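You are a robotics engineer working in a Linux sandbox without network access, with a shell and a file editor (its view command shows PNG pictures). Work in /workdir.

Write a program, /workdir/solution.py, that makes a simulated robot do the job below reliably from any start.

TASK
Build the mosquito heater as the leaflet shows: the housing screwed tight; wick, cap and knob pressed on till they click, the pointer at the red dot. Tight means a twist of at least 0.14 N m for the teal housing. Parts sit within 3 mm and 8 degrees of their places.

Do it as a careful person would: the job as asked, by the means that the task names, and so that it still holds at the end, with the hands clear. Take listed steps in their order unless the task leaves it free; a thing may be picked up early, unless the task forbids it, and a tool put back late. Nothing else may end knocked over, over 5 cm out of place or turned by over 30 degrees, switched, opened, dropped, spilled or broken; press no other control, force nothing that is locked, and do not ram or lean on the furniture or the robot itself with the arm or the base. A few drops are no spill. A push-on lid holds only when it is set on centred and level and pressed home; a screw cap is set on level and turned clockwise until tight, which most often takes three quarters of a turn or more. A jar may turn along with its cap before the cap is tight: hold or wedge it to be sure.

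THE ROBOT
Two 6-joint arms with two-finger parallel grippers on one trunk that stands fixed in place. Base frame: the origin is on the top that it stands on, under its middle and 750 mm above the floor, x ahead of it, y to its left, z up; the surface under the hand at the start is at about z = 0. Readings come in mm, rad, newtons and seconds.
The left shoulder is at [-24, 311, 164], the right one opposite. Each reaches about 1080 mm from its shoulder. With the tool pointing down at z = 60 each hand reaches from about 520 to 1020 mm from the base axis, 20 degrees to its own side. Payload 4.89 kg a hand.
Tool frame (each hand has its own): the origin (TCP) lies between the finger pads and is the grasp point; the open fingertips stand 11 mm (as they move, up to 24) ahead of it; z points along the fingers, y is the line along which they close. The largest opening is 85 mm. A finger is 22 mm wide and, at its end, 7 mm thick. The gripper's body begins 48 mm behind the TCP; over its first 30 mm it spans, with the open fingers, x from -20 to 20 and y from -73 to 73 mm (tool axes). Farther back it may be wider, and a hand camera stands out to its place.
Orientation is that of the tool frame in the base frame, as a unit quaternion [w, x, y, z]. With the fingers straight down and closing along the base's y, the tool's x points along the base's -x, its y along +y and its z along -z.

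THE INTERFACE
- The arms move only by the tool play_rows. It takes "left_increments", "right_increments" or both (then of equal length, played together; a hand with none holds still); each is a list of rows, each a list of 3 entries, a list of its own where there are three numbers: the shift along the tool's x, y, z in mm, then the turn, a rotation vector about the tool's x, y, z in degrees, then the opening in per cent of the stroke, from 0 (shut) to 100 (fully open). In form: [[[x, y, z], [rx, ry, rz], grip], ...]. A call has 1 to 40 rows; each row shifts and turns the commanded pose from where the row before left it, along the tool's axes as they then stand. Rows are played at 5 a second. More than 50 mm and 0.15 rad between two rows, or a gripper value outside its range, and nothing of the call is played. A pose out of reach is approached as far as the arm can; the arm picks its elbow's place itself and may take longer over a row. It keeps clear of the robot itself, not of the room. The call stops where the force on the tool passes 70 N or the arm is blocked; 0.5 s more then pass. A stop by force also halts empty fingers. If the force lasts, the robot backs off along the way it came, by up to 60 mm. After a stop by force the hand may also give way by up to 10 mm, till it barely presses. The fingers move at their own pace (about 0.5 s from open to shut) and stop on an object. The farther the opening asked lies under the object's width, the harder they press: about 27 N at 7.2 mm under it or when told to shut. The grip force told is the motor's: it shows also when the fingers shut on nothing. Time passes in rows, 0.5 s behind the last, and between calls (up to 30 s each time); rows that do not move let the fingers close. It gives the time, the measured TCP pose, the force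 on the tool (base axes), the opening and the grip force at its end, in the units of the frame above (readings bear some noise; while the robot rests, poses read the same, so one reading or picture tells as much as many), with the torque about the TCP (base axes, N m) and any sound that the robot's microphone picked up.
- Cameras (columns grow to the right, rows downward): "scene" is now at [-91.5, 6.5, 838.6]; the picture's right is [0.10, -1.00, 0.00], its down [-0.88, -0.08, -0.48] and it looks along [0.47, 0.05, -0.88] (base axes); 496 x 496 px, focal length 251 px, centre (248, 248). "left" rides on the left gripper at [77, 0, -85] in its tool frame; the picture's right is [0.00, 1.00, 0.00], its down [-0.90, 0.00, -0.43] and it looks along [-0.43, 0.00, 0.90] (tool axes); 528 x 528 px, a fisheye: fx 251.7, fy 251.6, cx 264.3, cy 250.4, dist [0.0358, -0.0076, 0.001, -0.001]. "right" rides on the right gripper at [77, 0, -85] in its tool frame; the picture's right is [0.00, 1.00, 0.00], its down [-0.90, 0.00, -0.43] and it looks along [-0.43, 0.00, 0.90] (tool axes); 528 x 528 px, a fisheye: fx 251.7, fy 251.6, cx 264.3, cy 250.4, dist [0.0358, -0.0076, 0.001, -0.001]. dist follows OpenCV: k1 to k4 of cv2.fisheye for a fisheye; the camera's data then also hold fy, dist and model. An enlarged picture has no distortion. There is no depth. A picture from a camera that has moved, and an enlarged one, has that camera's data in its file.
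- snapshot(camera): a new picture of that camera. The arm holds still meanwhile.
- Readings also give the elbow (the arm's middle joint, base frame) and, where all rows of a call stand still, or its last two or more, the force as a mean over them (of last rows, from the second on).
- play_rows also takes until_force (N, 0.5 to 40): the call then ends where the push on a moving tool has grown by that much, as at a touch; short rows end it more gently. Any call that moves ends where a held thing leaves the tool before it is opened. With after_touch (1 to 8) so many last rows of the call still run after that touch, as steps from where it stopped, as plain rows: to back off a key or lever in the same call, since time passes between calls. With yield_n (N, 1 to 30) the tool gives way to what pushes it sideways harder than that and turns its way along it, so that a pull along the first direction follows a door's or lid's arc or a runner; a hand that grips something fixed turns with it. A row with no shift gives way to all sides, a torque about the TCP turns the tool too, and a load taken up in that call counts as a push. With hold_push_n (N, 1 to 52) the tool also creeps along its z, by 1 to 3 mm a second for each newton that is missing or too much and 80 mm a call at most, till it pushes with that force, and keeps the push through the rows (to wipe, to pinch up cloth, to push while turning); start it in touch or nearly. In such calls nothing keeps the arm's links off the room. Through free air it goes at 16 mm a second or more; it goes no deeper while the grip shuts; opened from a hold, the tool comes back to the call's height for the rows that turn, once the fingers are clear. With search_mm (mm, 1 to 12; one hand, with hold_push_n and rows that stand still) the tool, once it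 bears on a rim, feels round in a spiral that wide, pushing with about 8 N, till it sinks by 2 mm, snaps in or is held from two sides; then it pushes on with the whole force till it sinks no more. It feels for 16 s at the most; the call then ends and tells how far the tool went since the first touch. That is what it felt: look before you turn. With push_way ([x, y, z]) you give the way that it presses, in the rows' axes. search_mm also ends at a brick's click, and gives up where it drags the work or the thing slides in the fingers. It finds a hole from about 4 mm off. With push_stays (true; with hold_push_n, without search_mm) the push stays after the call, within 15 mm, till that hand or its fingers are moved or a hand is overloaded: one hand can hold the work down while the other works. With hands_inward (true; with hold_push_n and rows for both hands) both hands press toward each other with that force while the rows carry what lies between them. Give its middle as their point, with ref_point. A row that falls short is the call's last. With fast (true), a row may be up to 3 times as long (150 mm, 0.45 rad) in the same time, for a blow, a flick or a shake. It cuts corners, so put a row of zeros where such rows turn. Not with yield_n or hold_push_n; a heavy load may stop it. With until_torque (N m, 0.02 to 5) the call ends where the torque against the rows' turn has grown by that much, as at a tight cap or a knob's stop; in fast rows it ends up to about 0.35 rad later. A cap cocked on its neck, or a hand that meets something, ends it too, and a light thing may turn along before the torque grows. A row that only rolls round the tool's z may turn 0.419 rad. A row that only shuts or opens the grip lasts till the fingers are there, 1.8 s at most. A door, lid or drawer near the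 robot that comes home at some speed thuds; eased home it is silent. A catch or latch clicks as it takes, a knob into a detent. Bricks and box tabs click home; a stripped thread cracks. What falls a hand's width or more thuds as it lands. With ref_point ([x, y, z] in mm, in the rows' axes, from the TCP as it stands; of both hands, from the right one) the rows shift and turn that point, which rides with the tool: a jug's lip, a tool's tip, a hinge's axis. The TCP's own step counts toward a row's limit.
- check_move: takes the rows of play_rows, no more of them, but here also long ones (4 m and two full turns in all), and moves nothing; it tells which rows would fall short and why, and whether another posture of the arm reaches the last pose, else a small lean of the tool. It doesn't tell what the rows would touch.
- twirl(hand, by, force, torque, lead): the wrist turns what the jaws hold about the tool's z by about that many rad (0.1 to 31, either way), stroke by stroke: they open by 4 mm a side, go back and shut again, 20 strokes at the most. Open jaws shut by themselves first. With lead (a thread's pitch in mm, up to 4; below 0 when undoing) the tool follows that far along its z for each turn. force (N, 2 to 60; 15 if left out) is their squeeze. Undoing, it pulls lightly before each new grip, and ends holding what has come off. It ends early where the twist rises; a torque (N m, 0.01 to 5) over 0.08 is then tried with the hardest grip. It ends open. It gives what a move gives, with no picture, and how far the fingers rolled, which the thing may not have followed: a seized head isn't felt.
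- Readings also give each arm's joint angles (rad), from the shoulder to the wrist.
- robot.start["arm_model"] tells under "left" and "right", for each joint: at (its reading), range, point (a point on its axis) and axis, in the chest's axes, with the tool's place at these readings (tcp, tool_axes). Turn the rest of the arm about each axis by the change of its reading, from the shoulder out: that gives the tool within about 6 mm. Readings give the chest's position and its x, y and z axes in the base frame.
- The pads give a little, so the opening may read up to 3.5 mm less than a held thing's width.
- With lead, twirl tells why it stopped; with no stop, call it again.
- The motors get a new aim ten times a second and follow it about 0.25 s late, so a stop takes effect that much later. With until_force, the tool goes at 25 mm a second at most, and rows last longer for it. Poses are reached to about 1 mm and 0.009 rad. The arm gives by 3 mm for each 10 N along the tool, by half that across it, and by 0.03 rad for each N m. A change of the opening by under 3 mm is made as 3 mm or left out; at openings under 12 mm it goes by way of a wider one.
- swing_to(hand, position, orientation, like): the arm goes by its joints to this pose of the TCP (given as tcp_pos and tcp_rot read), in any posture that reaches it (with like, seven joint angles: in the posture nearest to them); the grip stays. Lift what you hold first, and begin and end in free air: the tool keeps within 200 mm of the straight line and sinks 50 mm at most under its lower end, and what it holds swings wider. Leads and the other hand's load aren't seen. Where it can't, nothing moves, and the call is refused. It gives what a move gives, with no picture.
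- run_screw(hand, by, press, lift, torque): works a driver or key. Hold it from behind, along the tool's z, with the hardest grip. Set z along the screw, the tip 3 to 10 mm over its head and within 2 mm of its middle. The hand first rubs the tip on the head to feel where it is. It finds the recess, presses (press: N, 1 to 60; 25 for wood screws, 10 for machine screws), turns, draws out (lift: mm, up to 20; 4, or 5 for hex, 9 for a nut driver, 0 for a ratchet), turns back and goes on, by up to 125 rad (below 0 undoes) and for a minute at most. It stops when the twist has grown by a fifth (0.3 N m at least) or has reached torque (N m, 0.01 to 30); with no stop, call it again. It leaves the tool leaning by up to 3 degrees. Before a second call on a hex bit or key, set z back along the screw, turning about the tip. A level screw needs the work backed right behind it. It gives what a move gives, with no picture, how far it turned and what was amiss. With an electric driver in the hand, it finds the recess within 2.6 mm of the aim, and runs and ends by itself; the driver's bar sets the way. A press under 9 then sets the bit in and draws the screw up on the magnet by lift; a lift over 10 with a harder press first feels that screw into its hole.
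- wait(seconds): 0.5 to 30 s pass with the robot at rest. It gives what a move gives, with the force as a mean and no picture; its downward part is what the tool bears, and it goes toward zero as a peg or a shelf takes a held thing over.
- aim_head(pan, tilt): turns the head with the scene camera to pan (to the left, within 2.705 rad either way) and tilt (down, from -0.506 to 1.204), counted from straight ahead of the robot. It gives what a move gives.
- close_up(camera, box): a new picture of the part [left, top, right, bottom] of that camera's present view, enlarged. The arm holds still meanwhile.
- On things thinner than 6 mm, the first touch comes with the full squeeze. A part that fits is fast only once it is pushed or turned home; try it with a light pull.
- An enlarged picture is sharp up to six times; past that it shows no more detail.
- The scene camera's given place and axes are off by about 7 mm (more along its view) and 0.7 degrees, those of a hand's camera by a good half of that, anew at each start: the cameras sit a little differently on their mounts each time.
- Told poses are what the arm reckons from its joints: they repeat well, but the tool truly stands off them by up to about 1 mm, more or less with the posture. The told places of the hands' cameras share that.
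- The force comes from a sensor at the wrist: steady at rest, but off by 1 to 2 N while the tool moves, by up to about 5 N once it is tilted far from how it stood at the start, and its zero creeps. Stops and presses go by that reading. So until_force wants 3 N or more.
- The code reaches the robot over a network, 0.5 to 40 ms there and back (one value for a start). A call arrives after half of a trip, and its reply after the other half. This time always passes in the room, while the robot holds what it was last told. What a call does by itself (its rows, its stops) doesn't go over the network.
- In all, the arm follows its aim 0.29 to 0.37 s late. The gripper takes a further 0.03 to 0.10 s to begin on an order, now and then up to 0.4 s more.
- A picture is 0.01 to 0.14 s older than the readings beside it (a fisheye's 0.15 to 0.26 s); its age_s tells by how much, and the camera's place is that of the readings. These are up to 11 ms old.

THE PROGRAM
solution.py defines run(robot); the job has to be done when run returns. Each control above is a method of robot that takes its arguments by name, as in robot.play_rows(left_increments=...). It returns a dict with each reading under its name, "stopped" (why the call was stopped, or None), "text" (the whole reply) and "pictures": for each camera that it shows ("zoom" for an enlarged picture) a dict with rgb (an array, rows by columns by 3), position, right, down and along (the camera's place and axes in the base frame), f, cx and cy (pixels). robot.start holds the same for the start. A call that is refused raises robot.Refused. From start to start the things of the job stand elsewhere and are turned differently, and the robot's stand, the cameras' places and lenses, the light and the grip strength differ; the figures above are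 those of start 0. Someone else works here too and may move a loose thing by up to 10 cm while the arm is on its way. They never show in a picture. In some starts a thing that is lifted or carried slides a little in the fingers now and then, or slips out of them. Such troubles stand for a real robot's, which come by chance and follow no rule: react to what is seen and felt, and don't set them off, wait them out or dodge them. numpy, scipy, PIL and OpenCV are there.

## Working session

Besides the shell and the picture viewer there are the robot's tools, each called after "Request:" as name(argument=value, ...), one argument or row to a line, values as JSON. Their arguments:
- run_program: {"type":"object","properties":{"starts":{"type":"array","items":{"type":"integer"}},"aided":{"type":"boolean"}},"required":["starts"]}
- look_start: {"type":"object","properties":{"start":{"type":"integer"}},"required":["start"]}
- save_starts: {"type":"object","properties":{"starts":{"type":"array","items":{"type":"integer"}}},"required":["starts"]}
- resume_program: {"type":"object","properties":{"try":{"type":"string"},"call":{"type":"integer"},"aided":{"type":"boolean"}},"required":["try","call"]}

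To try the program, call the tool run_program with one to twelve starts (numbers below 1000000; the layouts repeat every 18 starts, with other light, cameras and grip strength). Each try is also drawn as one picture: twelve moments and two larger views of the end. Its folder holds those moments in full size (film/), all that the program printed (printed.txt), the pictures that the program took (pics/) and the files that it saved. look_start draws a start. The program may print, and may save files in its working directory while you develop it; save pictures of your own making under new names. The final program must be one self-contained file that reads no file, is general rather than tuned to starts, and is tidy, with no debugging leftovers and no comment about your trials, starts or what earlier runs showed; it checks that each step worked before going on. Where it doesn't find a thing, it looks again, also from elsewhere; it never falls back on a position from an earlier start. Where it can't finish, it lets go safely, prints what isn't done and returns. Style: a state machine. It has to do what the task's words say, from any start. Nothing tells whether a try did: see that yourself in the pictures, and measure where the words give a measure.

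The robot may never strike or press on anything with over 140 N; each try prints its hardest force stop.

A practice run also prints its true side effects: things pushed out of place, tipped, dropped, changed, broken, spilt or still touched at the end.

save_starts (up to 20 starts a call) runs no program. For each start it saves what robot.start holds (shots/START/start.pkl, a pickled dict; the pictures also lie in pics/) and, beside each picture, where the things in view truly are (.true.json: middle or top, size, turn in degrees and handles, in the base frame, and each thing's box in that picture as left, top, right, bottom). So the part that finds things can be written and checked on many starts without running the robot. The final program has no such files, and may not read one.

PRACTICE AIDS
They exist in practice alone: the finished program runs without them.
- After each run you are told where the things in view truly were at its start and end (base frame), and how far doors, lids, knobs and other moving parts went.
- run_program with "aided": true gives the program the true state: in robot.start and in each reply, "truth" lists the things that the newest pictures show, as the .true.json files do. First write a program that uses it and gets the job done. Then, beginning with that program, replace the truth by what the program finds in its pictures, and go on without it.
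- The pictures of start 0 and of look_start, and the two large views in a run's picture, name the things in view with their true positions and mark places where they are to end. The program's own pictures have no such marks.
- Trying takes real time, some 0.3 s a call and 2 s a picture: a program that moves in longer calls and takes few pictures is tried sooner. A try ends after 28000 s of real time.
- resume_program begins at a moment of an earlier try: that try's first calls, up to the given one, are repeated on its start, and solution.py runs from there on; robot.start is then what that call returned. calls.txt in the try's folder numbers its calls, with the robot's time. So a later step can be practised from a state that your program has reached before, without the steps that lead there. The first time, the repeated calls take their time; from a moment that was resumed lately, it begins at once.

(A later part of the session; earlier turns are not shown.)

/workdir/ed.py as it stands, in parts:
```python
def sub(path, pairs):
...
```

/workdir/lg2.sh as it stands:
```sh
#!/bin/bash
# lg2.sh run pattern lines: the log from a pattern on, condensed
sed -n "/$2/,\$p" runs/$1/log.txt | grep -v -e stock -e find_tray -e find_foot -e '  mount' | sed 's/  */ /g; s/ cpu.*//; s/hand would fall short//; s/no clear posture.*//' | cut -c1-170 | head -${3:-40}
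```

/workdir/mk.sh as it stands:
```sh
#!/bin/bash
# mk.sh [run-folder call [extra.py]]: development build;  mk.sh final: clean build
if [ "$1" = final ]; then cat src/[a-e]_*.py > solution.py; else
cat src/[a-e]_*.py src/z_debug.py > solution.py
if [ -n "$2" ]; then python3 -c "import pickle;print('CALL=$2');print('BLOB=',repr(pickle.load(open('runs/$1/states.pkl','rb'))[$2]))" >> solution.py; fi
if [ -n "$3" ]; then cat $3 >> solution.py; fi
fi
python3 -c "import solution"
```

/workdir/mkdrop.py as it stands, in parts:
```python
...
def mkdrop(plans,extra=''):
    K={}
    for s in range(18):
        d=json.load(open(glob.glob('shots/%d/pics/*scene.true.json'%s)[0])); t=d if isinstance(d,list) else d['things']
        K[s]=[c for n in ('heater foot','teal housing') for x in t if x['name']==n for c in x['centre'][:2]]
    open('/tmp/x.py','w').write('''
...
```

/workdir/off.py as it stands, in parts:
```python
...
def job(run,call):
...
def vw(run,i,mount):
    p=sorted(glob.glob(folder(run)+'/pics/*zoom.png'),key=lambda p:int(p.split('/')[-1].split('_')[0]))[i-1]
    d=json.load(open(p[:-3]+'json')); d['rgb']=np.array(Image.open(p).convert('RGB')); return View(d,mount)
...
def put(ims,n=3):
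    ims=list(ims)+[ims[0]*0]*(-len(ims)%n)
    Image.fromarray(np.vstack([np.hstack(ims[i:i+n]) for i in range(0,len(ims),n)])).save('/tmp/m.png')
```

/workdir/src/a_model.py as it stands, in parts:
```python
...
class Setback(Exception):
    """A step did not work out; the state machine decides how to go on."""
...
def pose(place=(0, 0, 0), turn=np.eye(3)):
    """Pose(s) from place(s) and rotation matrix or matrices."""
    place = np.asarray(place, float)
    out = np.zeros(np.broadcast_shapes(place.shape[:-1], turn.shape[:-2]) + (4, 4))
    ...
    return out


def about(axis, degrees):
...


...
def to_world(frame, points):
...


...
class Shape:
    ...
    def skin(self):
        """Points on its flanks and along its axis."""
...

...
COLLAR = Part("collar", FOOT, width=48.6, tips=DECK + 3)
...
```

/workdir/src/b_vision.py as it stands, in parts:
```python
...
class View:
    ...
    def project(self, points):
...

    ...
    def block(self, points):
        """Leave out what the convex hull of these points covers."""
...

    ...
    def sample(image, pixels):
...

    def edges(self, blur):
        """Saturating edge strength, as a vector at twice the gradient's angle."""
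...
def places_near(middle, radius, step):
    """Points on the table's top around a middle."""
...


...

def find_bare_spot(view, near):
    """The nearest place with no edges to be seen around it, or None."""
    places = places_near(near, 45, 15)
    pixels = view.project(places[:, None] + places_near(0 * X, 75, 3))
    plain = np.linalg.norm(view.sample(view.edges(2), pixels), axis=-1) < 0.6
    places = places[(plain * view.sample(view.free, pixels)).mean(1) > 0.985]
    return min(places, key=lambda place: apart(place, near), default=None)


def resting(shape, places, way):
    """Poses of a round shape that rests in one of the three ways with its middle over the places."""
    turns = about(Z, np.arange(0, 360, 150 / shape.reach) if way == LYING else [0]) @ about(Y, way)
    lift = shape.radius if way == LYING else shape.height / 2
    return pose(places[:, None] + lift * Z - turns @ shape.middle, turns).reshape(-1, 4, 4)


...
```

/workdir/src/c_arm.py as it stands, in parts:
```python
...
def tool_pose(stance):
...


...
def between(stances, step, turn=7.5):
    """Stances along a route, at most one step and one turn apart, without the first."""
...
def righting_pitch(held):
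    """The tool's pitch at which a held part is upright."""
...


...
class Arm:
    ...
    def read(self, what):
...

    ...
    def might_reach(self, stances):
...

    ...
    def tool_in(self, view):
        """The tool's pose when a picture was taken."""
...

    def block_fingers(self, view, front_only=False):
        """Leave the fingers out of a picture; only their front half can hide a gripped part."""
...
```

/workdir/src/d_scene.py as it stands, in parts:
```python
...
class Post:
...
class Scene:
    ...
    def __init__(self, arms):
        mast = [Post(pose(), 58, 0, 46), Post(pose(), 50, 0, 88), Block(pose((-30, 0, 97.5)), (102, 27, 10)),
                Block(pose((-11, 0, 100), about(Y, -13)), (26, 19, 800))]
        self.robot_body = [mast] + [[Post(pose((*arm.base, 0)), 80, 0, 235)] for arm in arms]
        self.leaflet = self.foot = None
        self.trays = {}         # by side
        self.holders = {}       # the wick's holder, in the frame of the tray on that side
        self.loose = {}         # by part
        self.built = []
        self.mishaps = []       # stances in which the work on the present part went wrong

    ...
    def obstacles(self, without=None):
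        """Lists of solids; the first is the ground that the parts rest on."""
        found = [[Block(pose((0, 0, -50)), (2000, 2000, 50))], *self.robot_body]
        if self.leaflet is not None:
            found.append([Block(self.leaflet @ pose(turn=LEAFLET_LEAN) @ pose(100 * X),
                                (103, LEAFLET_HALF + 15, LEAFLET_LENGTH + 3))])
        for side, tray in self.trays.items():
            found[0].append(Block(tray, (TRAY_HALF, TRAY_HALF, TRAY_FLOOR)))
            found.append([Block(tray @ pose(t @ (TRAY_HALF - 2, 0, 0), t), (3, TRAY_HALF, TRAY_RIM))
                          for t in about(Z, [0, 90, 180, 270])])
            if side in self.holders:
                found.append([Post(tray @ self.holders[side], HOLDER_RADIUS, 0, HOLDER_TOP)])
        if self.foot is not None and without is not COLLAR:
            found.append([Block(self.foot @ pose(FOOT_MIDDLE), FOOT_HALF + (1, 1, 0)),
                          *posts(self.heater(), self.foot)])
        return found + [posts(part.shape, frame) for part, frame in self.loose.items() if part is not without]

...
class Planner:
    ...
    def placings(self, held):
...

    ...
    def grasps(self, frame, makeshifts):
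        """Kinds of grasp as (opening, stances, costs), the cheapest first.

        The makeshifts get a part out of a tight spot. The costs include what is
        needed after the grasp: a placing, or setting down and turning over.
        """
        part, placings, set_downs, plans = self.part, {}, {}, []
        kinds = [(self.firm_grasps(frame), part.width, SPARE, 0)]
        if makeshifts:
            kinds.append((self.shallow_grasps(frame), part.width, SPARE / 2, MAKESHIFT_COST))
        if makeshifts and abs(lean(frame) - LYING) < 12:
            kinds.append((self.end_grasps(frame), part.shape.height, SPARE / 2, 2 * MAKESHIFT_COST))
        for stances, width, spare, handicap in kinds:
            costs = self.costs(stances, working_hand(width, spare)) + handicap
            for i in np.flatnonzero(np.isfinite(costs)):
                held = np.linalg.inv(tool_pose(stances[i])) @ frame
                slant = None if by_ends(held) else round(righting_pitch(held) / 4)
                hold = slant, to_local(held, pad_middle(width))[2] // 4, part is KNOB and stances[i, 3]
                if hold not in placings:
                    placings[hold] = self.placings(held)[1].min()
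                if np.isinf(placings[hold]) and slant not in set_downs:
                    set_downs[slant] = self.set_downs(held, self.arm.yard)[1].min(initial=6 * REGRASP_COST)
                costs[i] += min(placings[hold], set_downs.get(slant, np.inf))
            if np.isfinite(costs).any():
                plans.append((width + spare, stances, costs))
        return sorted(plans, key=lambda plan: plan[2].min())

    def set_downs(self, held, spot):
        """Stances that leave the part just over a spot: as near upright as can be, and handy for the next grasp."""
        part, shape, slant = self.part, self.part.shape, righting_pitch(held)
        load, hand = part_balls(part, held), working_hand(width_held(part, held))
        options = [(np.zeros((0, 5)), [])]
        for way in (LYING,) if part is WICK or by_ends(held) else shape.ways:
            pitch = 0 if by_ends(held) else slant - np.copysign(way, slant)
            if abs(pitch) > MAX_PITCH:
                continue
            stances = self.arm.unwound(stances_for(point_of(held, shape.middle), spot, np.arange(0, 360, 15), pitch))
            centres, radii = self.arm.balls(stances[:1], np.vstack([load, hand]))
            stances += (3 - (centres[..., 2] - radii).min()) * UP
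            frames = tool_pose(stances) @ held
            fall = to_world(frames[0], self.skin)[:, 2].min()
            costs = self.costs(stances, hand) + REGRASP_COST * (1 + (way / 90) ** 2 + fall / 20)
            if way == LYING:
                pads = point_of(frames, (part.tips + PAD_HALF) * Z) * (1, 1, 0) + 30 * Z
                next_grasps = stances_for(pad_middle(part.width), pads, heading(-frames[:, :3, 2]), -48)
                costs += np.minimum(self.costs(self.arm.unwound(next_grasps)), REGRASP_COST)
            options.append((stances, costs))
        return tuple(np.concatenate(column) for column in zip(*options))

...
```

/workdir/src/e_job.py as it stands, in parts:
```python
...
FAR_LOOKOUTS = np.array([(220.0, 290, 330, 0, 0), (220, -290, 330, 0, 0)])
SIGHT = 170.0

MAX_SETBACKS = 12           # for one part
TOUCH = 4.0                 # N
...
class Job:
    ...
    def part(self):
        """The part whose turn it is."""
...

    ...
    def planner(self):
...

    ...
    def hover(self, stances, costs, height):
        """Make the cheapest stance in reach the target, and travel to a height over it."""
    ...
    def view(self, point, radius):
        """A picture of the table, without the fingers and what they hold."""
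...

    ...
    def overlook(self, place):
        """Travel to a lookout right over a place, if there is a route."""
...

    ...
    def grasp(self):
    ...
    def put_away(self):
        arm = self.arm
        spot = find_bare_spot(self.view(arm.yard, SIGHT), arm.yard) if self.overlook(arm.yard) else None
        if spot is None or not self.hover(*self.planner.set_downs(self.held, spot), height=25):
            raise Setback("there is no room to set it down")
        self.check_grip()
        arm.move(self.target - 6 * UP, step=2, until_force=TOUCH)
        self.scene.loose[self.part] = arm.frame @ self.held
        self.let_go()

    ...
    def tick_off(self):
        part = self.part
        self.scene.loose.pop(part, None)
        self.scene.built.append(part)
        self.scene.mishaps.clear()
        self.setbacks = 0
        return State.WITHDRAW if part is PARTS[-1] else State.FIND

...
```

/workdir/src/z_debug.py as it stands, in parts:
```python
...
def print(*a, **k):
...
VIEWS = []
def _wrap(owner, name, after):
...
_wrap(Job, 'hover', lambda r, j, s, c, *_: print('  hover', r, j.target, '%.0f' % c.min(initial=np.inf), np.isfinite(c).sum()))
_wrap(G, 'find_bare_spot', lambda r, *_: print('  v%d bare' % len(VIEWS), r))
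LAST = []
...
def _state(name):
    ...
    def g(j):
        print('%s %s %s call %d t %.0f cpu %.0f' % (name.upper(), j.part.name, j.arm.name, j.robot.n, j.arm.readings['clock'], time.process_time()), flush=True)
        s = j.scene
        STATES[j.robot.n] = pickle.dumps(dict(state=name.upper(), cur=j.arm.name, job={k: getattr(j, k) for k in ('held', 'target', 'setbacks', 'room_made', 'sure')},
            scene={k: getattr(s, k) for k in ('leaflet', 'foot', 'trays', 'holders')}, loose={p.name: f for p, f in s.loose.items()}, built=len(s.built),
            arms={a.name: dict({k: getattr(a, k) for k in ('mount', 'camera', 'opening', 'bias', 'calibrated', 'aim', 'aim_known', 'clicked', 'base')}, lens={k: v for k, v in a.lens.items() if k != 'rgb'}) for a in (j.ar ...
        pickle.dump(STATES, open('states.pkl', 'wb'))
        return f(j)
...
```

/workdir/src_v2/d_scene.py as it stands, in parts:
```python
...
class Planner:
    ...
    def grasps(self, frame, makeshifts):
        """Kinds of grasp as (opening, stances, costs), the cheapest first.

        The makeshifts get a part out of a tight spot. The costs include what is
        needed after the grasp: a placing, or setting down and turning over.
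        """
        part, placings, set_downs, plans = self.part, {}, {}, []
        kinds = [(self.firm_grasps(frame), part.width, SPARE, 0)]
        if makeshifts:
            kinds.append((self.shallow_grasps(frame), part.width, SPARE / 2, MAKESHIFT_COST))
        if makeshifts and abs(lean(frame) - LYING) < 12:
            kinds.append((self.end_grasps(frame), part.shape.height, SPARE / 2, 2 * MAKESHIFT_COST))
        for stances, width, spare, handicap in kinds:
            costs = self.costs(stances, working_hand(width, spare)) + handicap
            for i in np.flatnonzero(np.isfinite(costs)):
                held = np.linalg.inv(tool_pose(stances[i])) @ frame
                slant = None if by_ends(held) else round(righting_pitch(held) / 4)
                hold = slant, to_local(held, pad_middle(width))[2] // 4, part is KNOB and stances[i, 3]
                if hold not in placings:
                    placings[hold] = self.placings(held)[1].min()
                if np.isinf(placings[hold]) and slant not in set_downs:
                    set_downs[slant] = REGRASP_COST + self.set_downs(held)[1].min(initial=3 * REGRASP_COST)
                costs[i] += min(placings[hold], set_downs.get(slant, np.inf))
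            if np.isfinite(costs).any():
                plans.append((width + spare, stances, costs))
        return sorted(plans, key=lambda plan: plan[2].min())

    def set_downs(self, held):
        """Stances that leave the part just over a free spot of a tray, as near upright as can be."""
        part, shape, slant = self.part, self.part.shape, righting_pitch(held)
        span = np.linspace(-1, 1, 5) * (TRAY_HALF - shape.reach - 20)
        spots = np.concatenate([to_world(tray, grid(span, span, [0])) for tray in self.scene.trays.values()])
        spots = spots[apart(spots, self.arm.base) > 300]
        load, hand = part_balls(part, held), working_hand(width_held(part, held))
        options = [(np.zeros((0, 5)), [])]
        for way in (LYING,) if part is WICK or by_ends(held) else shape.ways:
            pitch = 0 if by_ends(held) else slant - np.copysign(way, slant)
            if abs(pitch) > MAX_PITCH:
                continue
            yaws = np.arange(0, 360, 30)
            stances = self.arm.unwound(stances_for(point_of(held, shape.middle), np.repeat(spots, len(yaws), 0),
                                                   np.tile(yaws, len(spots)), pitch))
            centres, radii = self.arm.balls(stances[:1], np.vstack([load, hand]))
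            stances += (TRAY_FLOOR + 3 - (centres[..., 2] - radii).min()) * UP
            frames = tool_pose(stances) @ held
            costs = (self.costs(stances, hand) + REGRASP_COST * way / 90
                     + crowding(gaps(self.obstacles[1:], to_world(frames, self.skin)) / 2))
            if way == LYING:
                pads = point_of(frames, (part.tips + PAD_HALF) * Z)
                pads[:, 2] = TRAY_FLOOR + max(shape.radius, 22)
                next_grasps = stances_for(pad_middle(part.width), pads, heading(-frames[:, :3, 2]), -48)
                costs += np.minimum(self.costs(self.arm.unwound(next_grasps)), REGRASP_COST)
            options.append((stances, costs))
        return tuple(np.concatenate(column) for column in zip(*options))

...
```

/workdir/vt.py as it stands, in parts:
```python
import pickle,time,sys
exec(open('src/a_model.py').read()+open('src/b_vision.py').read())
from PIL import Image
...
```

```bash
cd /workdir; cat lg3.sh; grep -n -A70 '^SET_DOWN' runs/030_start2/log.txt | cut -c1-220 | head -120
```

```text
#!/bin/bash
# lg3.sh run pattern lines: condensed log without weak fits
./lg2.sh "$1" "$2" 100000 | python3 -c "
import sys,re
n=0
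for l in sys.stdin:
    m=re.search(r'loose .* s (\S+)/(\S+)',l)
    if m and (float(m[1])<0.3 or float(m[2])<0.7): continue
    if l.startswith(('RECOVER','GRASP','CARRY')): continue
    if 'check:' in l:
        n+=1
        if n>1: continue
    else: n=0
    print(l.rstrip()[:130])
" | head -${3:-40}
44:SET_DOWN refill right call 71 t 123 cpu 24
45-  v20 bare [ 345. -350.    0.]
46-  hover True [ 354.44 -360.04   26.5   -45.     33.24] 5700 6
47-  #78 r [353.6, -358.6, 26.4] F [1.4, -0.5, 0.8] Tz 0.05 w 39.6 33.8 4.0 stopped in row 15 (right hand): touch
48-RECOVER refill right call 80 t 147 cpu 24
49-FIND refill right call 82 t 151 cpu 24
50-  stock
51-  v22 loose id refill [ 328.89 -358.87    0.  ] lean 0.0 hd 0.0/0.0 s 0.14/0.29
52-  v23 loose id refill [ 341.76 -355.98   17.93] lean 91.6 hd -42.4/137.3 s 0.65/0.90
53-APPROACH refill right call 88 t 156 cpu 29
54-  hover True [ 320.6  -337.56   31.94  -42.7     0.  ] 3566 17
55-GRASP refill right call 92 t 170 cpu 34
56-CARRY refill right call 96 t 178 cpu 34
57-  v25 held [22.25 -0.2  -7.88] d [ -6.82  -0.17 -18.85] tilt 128.4 s 0.51/0.90 at [-222.15  363.1    59.7 ]
58-  hover False [ 320.86 -336.96   31.92  -42.7     0.  ] inf 0
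59:SET_DOWN refill right call 97 t 178 cpu 35
60-  v26 bare [ 315. -380.    0.]
61-  hover True [ 317.68 -384.99   30.83  -60.     38.36] 4972 4
62-  #103 r [316.4, -384.3, 42.5] F [1.3, -1.0, 0.9] Tz 0.08 w 38.5 33.8 4.0 stopped in row 9 (right hand): touch
63-RECOVER refill right call 105 t 195 cpu 35
64-FIND refill right call 107 t 199 cpu 35
65-  stock
66-  v28 loose id refill [ 309.52 -393.96    0.  ] lean 0.0 hd 0.0/0.0 s 0.15/0.35
67-  v29 loose id refill [ 321.13 -394.95   17.67] lean 90.2 hd -64.1/120.7 s 0.66/1.00
68-APPROACH refill right call 113 t 204 cpu 40
69-  hover True [ 306.64 -371.64   31.63 -239.26   -7.5 ] 3645 15
70-GRASP refill right call 117 t 219 cpu 44
71-CARRY refill right call 121 t 228 cpu 44
72-  v31 held [-29.77   0.23   8.  ] d [-0.04  0.05  0.97] tilt -97.3 s 0.55/0.96 at [-210.33  408.37   39.96]
73-  hover False [ 306.9  -371.18   31.76 -239.26   -7.5 ] inf 0
74:SET_DOWN refill right call 122 t 228 cpu 45
75-  v32 bare [ 330. -365.    0.]
76-  hover True [ 330.18 -365.49   34.9   -75.     -7.26] 3553 18
77-  #128 r [329.1, -365.1, 31.5] F [0.0, -0.6, 0.7] Tz -0.01 w 39.2 33.2 4.0 stopped in row 17 (right hand): touch
78-RECOVER refill right call 130 t 247 cpu 45
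79-FIND refill right call 132 t 251 cpu 45
80-  stock
81-  v34 loose id refill [ 331.97 -391.33    0.  ] lean 0.0 hd 0.0/0.0 s 0.10/0.26
82-  v35 loose id refill [ 326.16 -338.16   20.07] lean 89.9 hd -73.3/-74.7 s 0.55/0.90
83-APPROACH refill right call 138 t 255 cpu 51
84-  hover True [ 337.11 -378.22   26.02 -254.67  -60.  ] 698 21
85-GRASP refill right call 142 t 273 cpu 56
86-  #144 r [335.6, -376.9, 33.9] F [0.9, -0.4, 0.2] Tz 0.11 w 54.8 0.1 7.0 stopped in row 12 (right hand): touch
87-  #145 r [336.1, -377.5, 32.4] F [0.8, -0.5, 0.5] Tz 0.1 w 54.8 0.1 7.0 stopped in row 3 (right hand): touch
88-refill, grasp: something is in the hand's way
89-RECOVER refill right call 145 t 279 cpu 56
90-FIND refill right call 147 t 282 cpu 56
91-  stock
92-  v38 loose id refill [ 329.03 -374.84    0.  ] lean 0.0 hd 0.0/0.0 s 0.16/0.37
93-  v39 loose id refill [ 326.08 -338.21   19.78] lean 89.9 hd -78.0/-74.7 s 0.55/0.89
94-APPROACH refill right call 153 t 290 cpu 60
95-  hover True [ 337.01 -378.32   26.01 -254.67  -60.  ] 779 21
96-GRASP refill right call 157 t 306 cpu 65
97-  #159 r [335.3, -376.4, 33.7] F [1.7, -0.6, -0.1] Tz 0.2 w 54.8 0.1 7.0 stopped in row 12 (right hand): touch
98-  #160 r [335.6, -376.8, 32.6] F [1.4, 0.1, 0.6] Tz 0.18 w 54.8 0.0 7.0 stopped in row 3 (right hand): touch
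99-refill, grasp: something is in the hand's way
100-RECOVER refill right call 160 t 312 cpu 65
101-FIND refill right call 162 t 315 cpu 65
102-  stock
103-  v42 loose id refill [ 335.14 -372.96    0.  ] lean 0.0 hd 0.0/0.0 s 0.16/0.36
104-  v43 loose id refill [ 326.17 -338.15   19.77] lean 89.8 hd -73.4/-74.7 s 0.56/0.92
105-APPROACH refill right call 168 t 323 cpu 68
106-  hover True [ 337.11 -378.26   26.05 -254.65  -60.  ] 858 21
107-GRASP refill right call 172 t 337 cpu 72
108-  #174 r [336.2, -377.5, 34.9] F [1.5, 0.1, -0.4] Tz 0.2 w 54.8 0.0 7.0 stopped in row 11 (right hand): touch
109-  #175 r [336.1, -377.2, 33.7] F [1.5, -0.4, -0.4] Tz 0.17 w 54.8 0.1 7.0 stopped in row 3 (right hand): touch
110-refill, grasp: something is in the hand's way
111-RECOVER refill right call 175 t 343 cpu 72
112-FIND refill right call 177 t 347 cpu 72
113-  stock
114-  v46 loose id refill [ 328.94 -374.74    0.  ] lean 0.0 hd 0.0/0.0 s 0.16/0.36
115-  v47 loose id refill [ 326.14 -338.17   19.71] lean 89.9 hd -77.1/-74.7 s 0.55/0.89
116-APPROACH refill right call 183 t 354 cpu 75
117-  hover True [ 337.05 -378.3    26.03 -254.69  -60.  ] 938 21
118-GRASP refill right call 187 t 368 cpu 79
119-  #189 r [335.7, -376.8, 34.3] F [1.7, -0.2, -0.5] Tz 0.2 w 54.8 0.1 7.0 stopped in row 12 (right hand): touch
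120-  #190 r [335.6, -377.1, 32.4] F [1.0, 0.4, 0.0] Tz 0.15 w 54.8 0.0 7.0 stopped in row 3 (right hand): touch
121-refill, grasp: something is in the hand's way
122-RECOVER refill right call 190 t 374 cpu 79
123-FIND refill right call 192 t 378 cpu 79
124-  stock
125-  v50 loose id refill [ 329.47 -374.71    0.  ] lean 0.0 hd 0.0/0.0 s 0.16/0.35
126-  v51 loose id refill [ 326.3  -338.16   19.87] lean 89.8 hd -74.9/-74.7 s 0.55/0.89
127-APPROACH refill right call 198 t 386 cpu 82
128-  hover True [ 337.22 -378.26   26.04 -254.7   -60.  ] 1018 21
129-GRASP refill right call 202 t 401 cpu 87
130-  #204 r [335.5, -376.4, 33.6] F [1.5, 0.2, -0.6] Tz 0.2 w 54.8 0.1 7.0 stopped in row 12 (right hand): touch
131-  #205 r [335.9, -376.7, 32.2] F [1.8, 0.5, -0.5] Tz 0.25 w 54.8 0.0 7.0 stopped in row 3 (right hand): touch
132-refill, grasp: something is in the hand's way
133-RECOVER refill right call 205 t 407 cpu 87
134-FIND refill right call 207 t 411 cpu 87
135-  stock
136-  v54 loose id refill [ 329.03 -374.73    0.  ] lean 0.0 hd 0.0/0.0 s 0.16/0.33
137-  v55 loose id refill [ 326.21 -338.14   20.09] lean 89.9 hd -72.5/-74.6 s 0.55/0.90
138-APPROACH refill right call 213 t 418 cpu 91
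139-  hover True [ 337.22 -378.19   26.   -254.61  -60.  ] 1099 21
140-GRASP refill right call 217 t 434 cpu 96
141-  #219 r [335.6, -377.2, 33.6] F [1.0, -0.4, -0.9] Tz 0.13 w 55.1 0.1 7.0 stopped in row 12 (right hand): touch
142-  #220 r [336.0, -377.5, 32.3] F [0.8, 0.7, 0.5] Tz 0.12 w 54.8 0.1 7.0 stopped in row 3 (right hand): touch
143-refill, grasp: something is in the hand's way
144-RECOVER refill right call 220 t 440 cpu 96
```

```bash
cd /workdir && grep -n -B14 -A22 -m1 '^SET_DOWN' runs/030_start10/log.txt | cut -c1-220 | head -120
```

```text
45-TRUE [('wick', [81.0, 88.0, 7.0], 85)]
46-wick, carry: it is no longer between the fingers
47-RECOVER wick right call 69 t 115 cpu 23
48-FIND wick right call 69 t 115 cpu 23
49-  v22 find_tray [ 92.49 200.29   0.  ] lean 0.0 hd -9.8/0.0 s 0.72/1.00
50-  stock housing [120. 172.] 0.57
51-  v23 loose id wick [ 64.86 171.16   8.  ] lean 0.0 hd 0.0/0.0 s 0.13/0.31
52-  v24 loose id wick [ 52.41 116.5    5.73] lean 87.1 hd -46.2/-45.9 s 0.48/0.93
53-APPROACH wick right call 75 t 119 cpu 34
54-  hover True [ 73.56  94.3   26.42 -45.91   0.  ] 4708 2
55-GRASP wick right call 79 t 136 cpu 35
56-CARRY wick right call 83 t 145 cpu 35
57-  v26 held [-30.28   0.83  21.42] d [-0.35  0.26 -0.6 ] tilt -86.8 s 0.43/0.82 at [ 83.06 -92.59  34.98]
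58-  hover False [ 74.31  93.5   26.25 -45.91   0.  ] inf 0
59:SET_DOWN wick right call 84 t 145 cpu 36
60-  v27 bare None
61-wick, set_down: there is no room to set it down
62-RECOVER wick right call 87 t 154 cpu 36
63-SET_DOWN wick right call 88 t 156 cpu 36
64-  v28 bare None
65-wick, set_down: there is no room to set it down
66-RECOVER wick right call 91 t 158 cpu 37
67-CARRY wick right call 92 t 160 cpu 37
68-  v29 held [-30.35   0.92  21.3 ] d [-0.07  0.09 -0.13] tilt -87.0 s 0.37/0.71 at [-219.02  343.36  188.64]
69-  hover False [ 74.31  93.5   26.25 -45.91   0.  ] inf 0
70-SET_DOWN wick right call 93 t 160 cpu 37
71-  v30 bare None
72-wick, set_down: there is no room to set it down
73-RECOVER wick right call 96 t 162 cpu 37
74-CARRY wick right call 97 t 164 cpu 37
75-  v31 held [-30.44   0.96  21.16] d [-0.09  0.04 -0.13] tilt -87.3 s 0.37/0.78 at [-219.21  343.16  188.97]
76-  hover False [ 74.31  93.5   26.25 -45.91   0.  ] inf 0
77-SET_DOWN wick right call 98 t 164 cpu 38
78-  v32 bare None
79-wick, set_down: there is no room to set it down
80-RECOVER wick right call 101 t 167 cpu 38
81-SET_DOWN wick right call 102 t 169 cpu 38
```

```bash
cd /workdir && cat > /tmp/t9.py <<'E'
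exec(open('off.py').read())
ims=[]
for R,call,v in (('030_start10',87,27),('030_start2',71,20),('030_start2',97,26),('030_start2',122,32)):
    j=job(R,call); view=vw(R,v,j.arm.mount); j.arm.block_fingers(view)
    view.block(to_world(j.arm.tool_in(view) @ j.held, j.part.shape.skin()))
    im=view.rgb.copy(); e=np.linalg.norm(view.edges(2),axis=-1)>0.6
    im[e]=(255,0,0); im[view.free<.5]*=0.5
    im=im.astype(np.uint8)
    for x,y in view.project(j.arm.yard+about(Z,np.arange(0,360,5))@(75*X)): cv2.circle(im,(int(x),int(y)),1,(0,255,0),-1)
    ims.append(im)
put(ims,2)
E
python3 /tmp/t9.py
```

```text
(no output)
```

View /tmp/m.png

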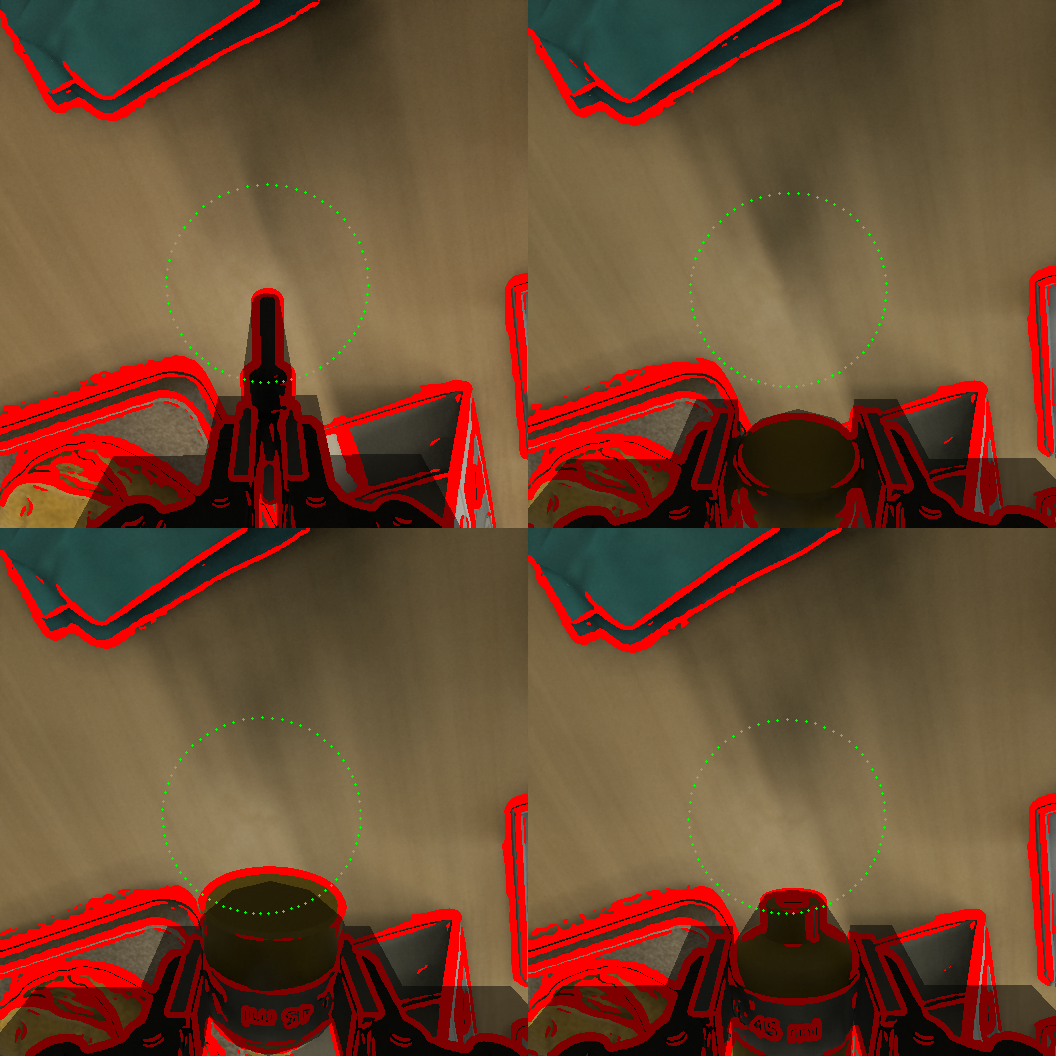

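```bash
cd /workdir && cat > /tmp/e.py <<'E'
from ed import sub
sub('src/b_vision.py',[(('def find_bare_spot(view, near):','def resting('),'''def find_clutter(view, near, radius, step):
    """Places on the table where edges show that it isn't bare."""
    places = places_near(near, radius, 3)
    edged = (np.linalg.norm(view.edges(2), axis=-1) > 0.6) * cv2.erode(view.free, np.ones((45, 45)))
    return np.unique(step * np.round(places[view.sample(edged, view.project(places)) > 0.5] / step), axis=0)


''')])
sub('src/d_scene.py',[('''        self.built = []
''','''        self.clutter = []       # whatever lies around the place where a part is set down
        self.built = []
'''),
('''        if self.foot is not None and without is not COLLAR:
''','''        if self.clutter:
            found.append(self.clutter)
        if self.foot is not None and without is not COLLAR:
'''),
('self.set_downs(held, self.arm.yard)','self.set_downs(held)'),
('''    def set_downs(self, held, spot):
        """Stances that leave the part just over a spot: as near upright as can be, and handy for the next grasp."""
        part, shape, slant = self.part, self.part.shape, righting_pitch(held)
''','''    def set_downs(self, held):
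        """Stances that leave the part in the arm's yard: as near upright as can be, and handy for the next grasp."""
        part, shape, slant, spot = self.part, self.part.shape, righting_pitch(held), self.arm.yard
'''),
])
sub('src/e_job.py',[(('        spot = find_bare_spot(','            raise Setback("there is no room to set it down")'),
'''        if not self.overlook(arm.yard):
            raise Setback("there is no way to a place for setting it down")
        clutter = find_clutter(self.view(arm.yard, SIGHT), arm.yard, SIGHT, 16)
        self.scene.clutter = [Post(pose(place), 10, 0, CLUTTER_HEIGHT) for place in clutter]
        if not self.hover(*self.planner.set_downs(self.held), height=25):
'''),
('''SIGHT = 170.0
''','''SIGHT = 170.0
CLUTTER_HEIGHT = 45.0       # taken for things of unknown shape
'''),
('''        self.scene.mishaps.clear()
''','''        self.scene.mishaps, self.scene.clutter = [], []
'''),
])
sub('src/z_debug.py',[("_wrap(G, 'find_bare_spot', lambda r, *_: print('  v%d bare' % len(VIEWS), r))","_wrap(G, 'find_clutter', lambda r, *_: print('  v%d clutter' % len(VIEWS), r[:, :2].astype(int).tolist()))"),
("('leaflet', 'foot', 'trays', 'holders')","('leaflet', 'foot', 'trays', 'holders', 'clutter')")])
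E
cat ed.py; PYTHONPATH=. python3 /tmp/e.py; grep -n -A12 'def find_clutter' src/b_vision.py; grep -n -A16 'def put_away' src/e_job.py
cat > /tmp/t8.py <<'E'
exec(open('off.py').read())
Arm.reaches=lambda s,r: s.might_reach(between([s.stance,*r],20)).all()
def trv(j,*route): j.arm.aim=tool_pose(route[-1])
Job.travel=trv
for R,call,v in (('030_start10',87,27),('030_start2',71,20),('030_start2',97,26),('030_start2',122,32)):
    j=job(R,call); view=vw(R,v,j.arm.mount); j.arm.block_fingers(view)
    view.block(to_world(j.arm.tool_in(view) @ j.held, j.part.shape.skin()))
    cl=find_clutter(view,j.arm.yard,SIGHT,16); print(cl[:,:2].astype(int).tolist())
    j.scene.clutter = [Post(pose(place), 10, 0, CLUTTER_HEIGHT) for place in cl]
    for k in range(4):
        t=time.time(); j.overlook(j.arm.yard)
        S,c=j.planner.set_downs(j.held)
        print(' set down',righting_pitch(j.held),c.min(),j.hover(S,c,25), j.target)
        f=tool_pose(j.target)@j.held; f[2,3]-=to_world(f,j.part.shape.skin())[:,2].min(); j.held=None
        for o,S,c in j.planner.grasps(f,True): print('  ',o,S[c.argmin()],c.min(),j.hover(S,c,40)); break
        j.held=np.linalg.inv(tool_pose(j.target))@f
        if j.hover(*j.planner.placings(j.held),60): print('placed',time.time()-t); break
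E
python3 /tmp/t8.py
```

```text
def sub(path, pairs):
    s=open(path).read()
    for a,b in pairs:
        if isinstance(a,tuple):
            i=s.index(a[0]); k=s.index(a[1],i) if a[1] else len(s); s=s[:i]+b+s[k:]
        else:
            assert s.count(a)==1,(path,a,s.count(a)); s=s.replace(a,b)
    open(path,'w').write(s)
335:def find_clutter(view, near, radius, step):
336-    """Places on the table where edges show that it isn't bare."""
337-    places = places_near(near, radius, 3)
338-    edged = (np.linalg.norm(view.edges(2), axis=-1) > 0.6) * cv2.erode(view.free, np.ones((45, 45)))
339-    return np.unique(step * np.round(places[view.sample(edged, view.project(places)) > 0.5] / step), axis=0)
340-
341-
342-def resting(shape, places, way):
343-    """Poses of a round shape that rests in one of the three ways with its middle over the places."""
344-    turns = about(Z, np.arange(0, 360, 150 / shape.reach) if way == LYING else [0]) @ about(Y, way)
345-    lift = shape.radius if way == LYING else shape.height / 2
346-    return pose(places[:, None] + lift * Z - turns @ shape.middle, turns).reshape(-1, 4, 4)
347-
445:    def put_away(self):
446-        arm = self.arm
447-        if not self.overlook(arm.yard):
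448-            raise Setback("there is no way to a place for setting it down")
449-        clutter = find_clutter(self.view(arm.yard, SIGHT), arm.yard, SIGHT, 16)
450-        self.scene.clutter = [Post(pose(place), 10, 0, CLUTTER_HEIGHT) for place in clutter]
451-        if not self.hover(*self.planner.set_downs(self.held), height=25):
452-            raise Setback("there is no room to set it down")
453-        self.check_grip()
454-        arm.move(self.target - 6 * UP, step=2, until_force=TOUCH)
455-        self.scene.loose[self.part] = arm.frame @ self.held
456-        self.let_go()
457-
458-    def over_seat(self, height):
459-        return self.planner.over_seat(self.held, self.target[3], height)
460-
461-    def insert(self):
[[224, -224], [240, -224], [240, -208], [256, -224], [256, -208], [272, -496], [272, -224], [272, -208], [288, -512], [288, -496], [288, -224], [288, -208], [304, -512], [304, -496], [304, -224], [304, -208], [320, -512], [320, -496], [320, -224], [320, -208], [336, -512], [336, -496], [352, -512], [352, -496], [368, -496], [384, -496], [384, -480], [400, -512], [400, -496], [400, -480], [416, -512], [416, -496], [416, -320], [416, -304], [432, -320], [432, -304], [448, -336], [448, -320], [448, -304], [448, -288], [464, -336], [464, -320], [464, -304], [464, -288], [480, -336], [480, -320], [480, -304], [480, -288], [496, -336], [496, -320], [496, -304], [496, -288], [512, -336], [512, -320], [512, -304], [512, -288]]
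 set down -86.78045366609133 3613.77118270411 True [ 339.13 -343.77   30.19  -45.      3.22]
   21.0 [ 374.73 -378.89   23.98 -224.18  -52.5 ] 832.1781372743553 True
placed 12.038701057434082
[[224, -224], [240, -224], [256, -240], [256, -224], [272, -496], [288, -496], [304, -512], [304, -496], [320, -512], [320, -496], [336, -512], [336, -496], [352, -512], [352, -496], [368, -512], [368, -496], [384, -512], [384, -496], [400, -512], [400, -496], [416, -512], [416, -496], [416, -320], [416, -304], [432, -336], [432, -320], [448, -336], [448, -320], [464, -336], [464, -320], [480, -336], [480, -320], [480, -304], [496, -336], [496, -320], [496, -304], [512, -336], [512, -320], [512, -304]]
 set down 123.24120063876177 5772.261274407205 True [ 351.52 -362.14   26.5   -60.     33.24]
   54.4 [ 344.5  -349.13   31.7   -60.28    0.  ] 3579.7703121739337 True
 set down 90.0 3540.101418629692 True [ 345.5  -350.87   34.7  -240.      0.  ]
   54.4 [ 351.47 -361.21   27.2  -240.    -52.5 ] 748.6276981101739 True
placed 9.261004447937012
[[224, -224], [240, -240], [240, -224], [256, -240], [256, -224], [272, -496], [288, -496], [304, -512], [304, -496], [320, -512], [320, -496], [336, -512], [336, -496], [352, -512], [352, -496], [368, -512], [368, -496], [384, -512], [384, -496], [400, -512], [400, -496], [416, -512], [416, -496], [416, -320], [432, -320], [448, -336], [448, -320], [464, -336], [464, -320], [480, -336], [480, -320], [480, -304], [496, -336], [496, -320], [496, -304], [512, -336], [512, -320], [512, -304]]
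 set down 128.35876751841025 5035.271949296989 True [ 347.68 -354.99   30.83  -60.     38.36]
   54.4 [ 344.5  -349.13   31.7  -239.94    0.  ] 3579.67633172205 True
 set down -90.0 3522.040384277098 True [ 345.5  -350.87   34.7   -60.      0.  ]
   54.4 [ 351.47 -361.21   27.2  -240.    -52.5 ] 748.6287039262324 True
placed 9.018515348434448
[[224, -224], [240, -224], [256, -224], [272, -496], [288, -496], [304, -512], [304, -496], [320, -512], [320, -496], [336, -512], [336, -496], [352, -512], [352, -496], [368, -512], [368, -496], [384, -512], [384, -496], [400, -512], [400, -496], [416, -512], [416, -496], [416, -320], [416, -304], [432, -336], [432, -320], [448, -336], [448, -320], [464, -336], [464, -320], [480, -336], [480, -320], [480, -304], [496, -336], [496, -320], [496, -304], [512, -336], [512, -320], [512, -304]]
 set down -97.26006012730103 3550.384055186518 True [ 345.3  -350.43   34.9   -60.     -7.26]
   54.4 [ 351.54 -361.16   27.2  -239.63  -52.5 ] 746.1280800017187 True
placed 9.168094873428345
```

```bash
cd /workdir && cat > /tmp/e.py <<'E'
from mkdrop import mkdrop
import numpy as np
r=np.random.default_rng(78)
names=['refill','wick','housing','ring','shield','cap','knob']
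plans={s:{names[k]:round(float(r.uniform(.25,.95)),2) for k in (r.choice([0,1,1]),r.choice([2,3,4,6,6]))} for s in range(18)}
plans[2]={'wick': 0.72, 'refill': 0.69}; plans[10]={'wick': 0.43, 'cap': 0.62}
print(plans); mkdrop(plans)
E
PYTHONPATH=. python3 /tmp/e.py && ./mk.sh && cat /tmp/x.py >> solution.py && python3 -c "import solution"
```

```text
{0: {'wick': 0.89, 'shield': 0.61}, 1: {'refill': 0.51, 'knob': 0.65}, 2: {'wick': 0.72, 'refill': 0.69}, 3: {'wick': 0.85, 'knob': 0.42}, 4: {'wick': 0.75, 'knob': 0.86}, 5: {'refill': 0.9, 'ring': 0.33}, 6: {'refill': 0.9, 'shield': 0.61}, 7: {'refill': 0.6, 'ring': 0.59}, 8: {'refill': 0.58, 'knob': 0.88}, 9: {'wick': 0.47, 'shield': 0.87}, 10: {'wick': 0.43, 'cap': 0.62}, 11: {'wick': 0.63, 'ring': 0.8}, 12: {'wick': 0.35, 'knob': 0.67}, 13: {'wick': 0.62, 'shield': 0.77}, 14: {'refill': 0.34, 'ring': 0.86}, 15: {'wick': 0.92, 'shield': 0.27}, 16: {'refill': 0.53, 'shield': 0.86}, 17: {'wick': 0.63, 'ring': 0.78}}
```

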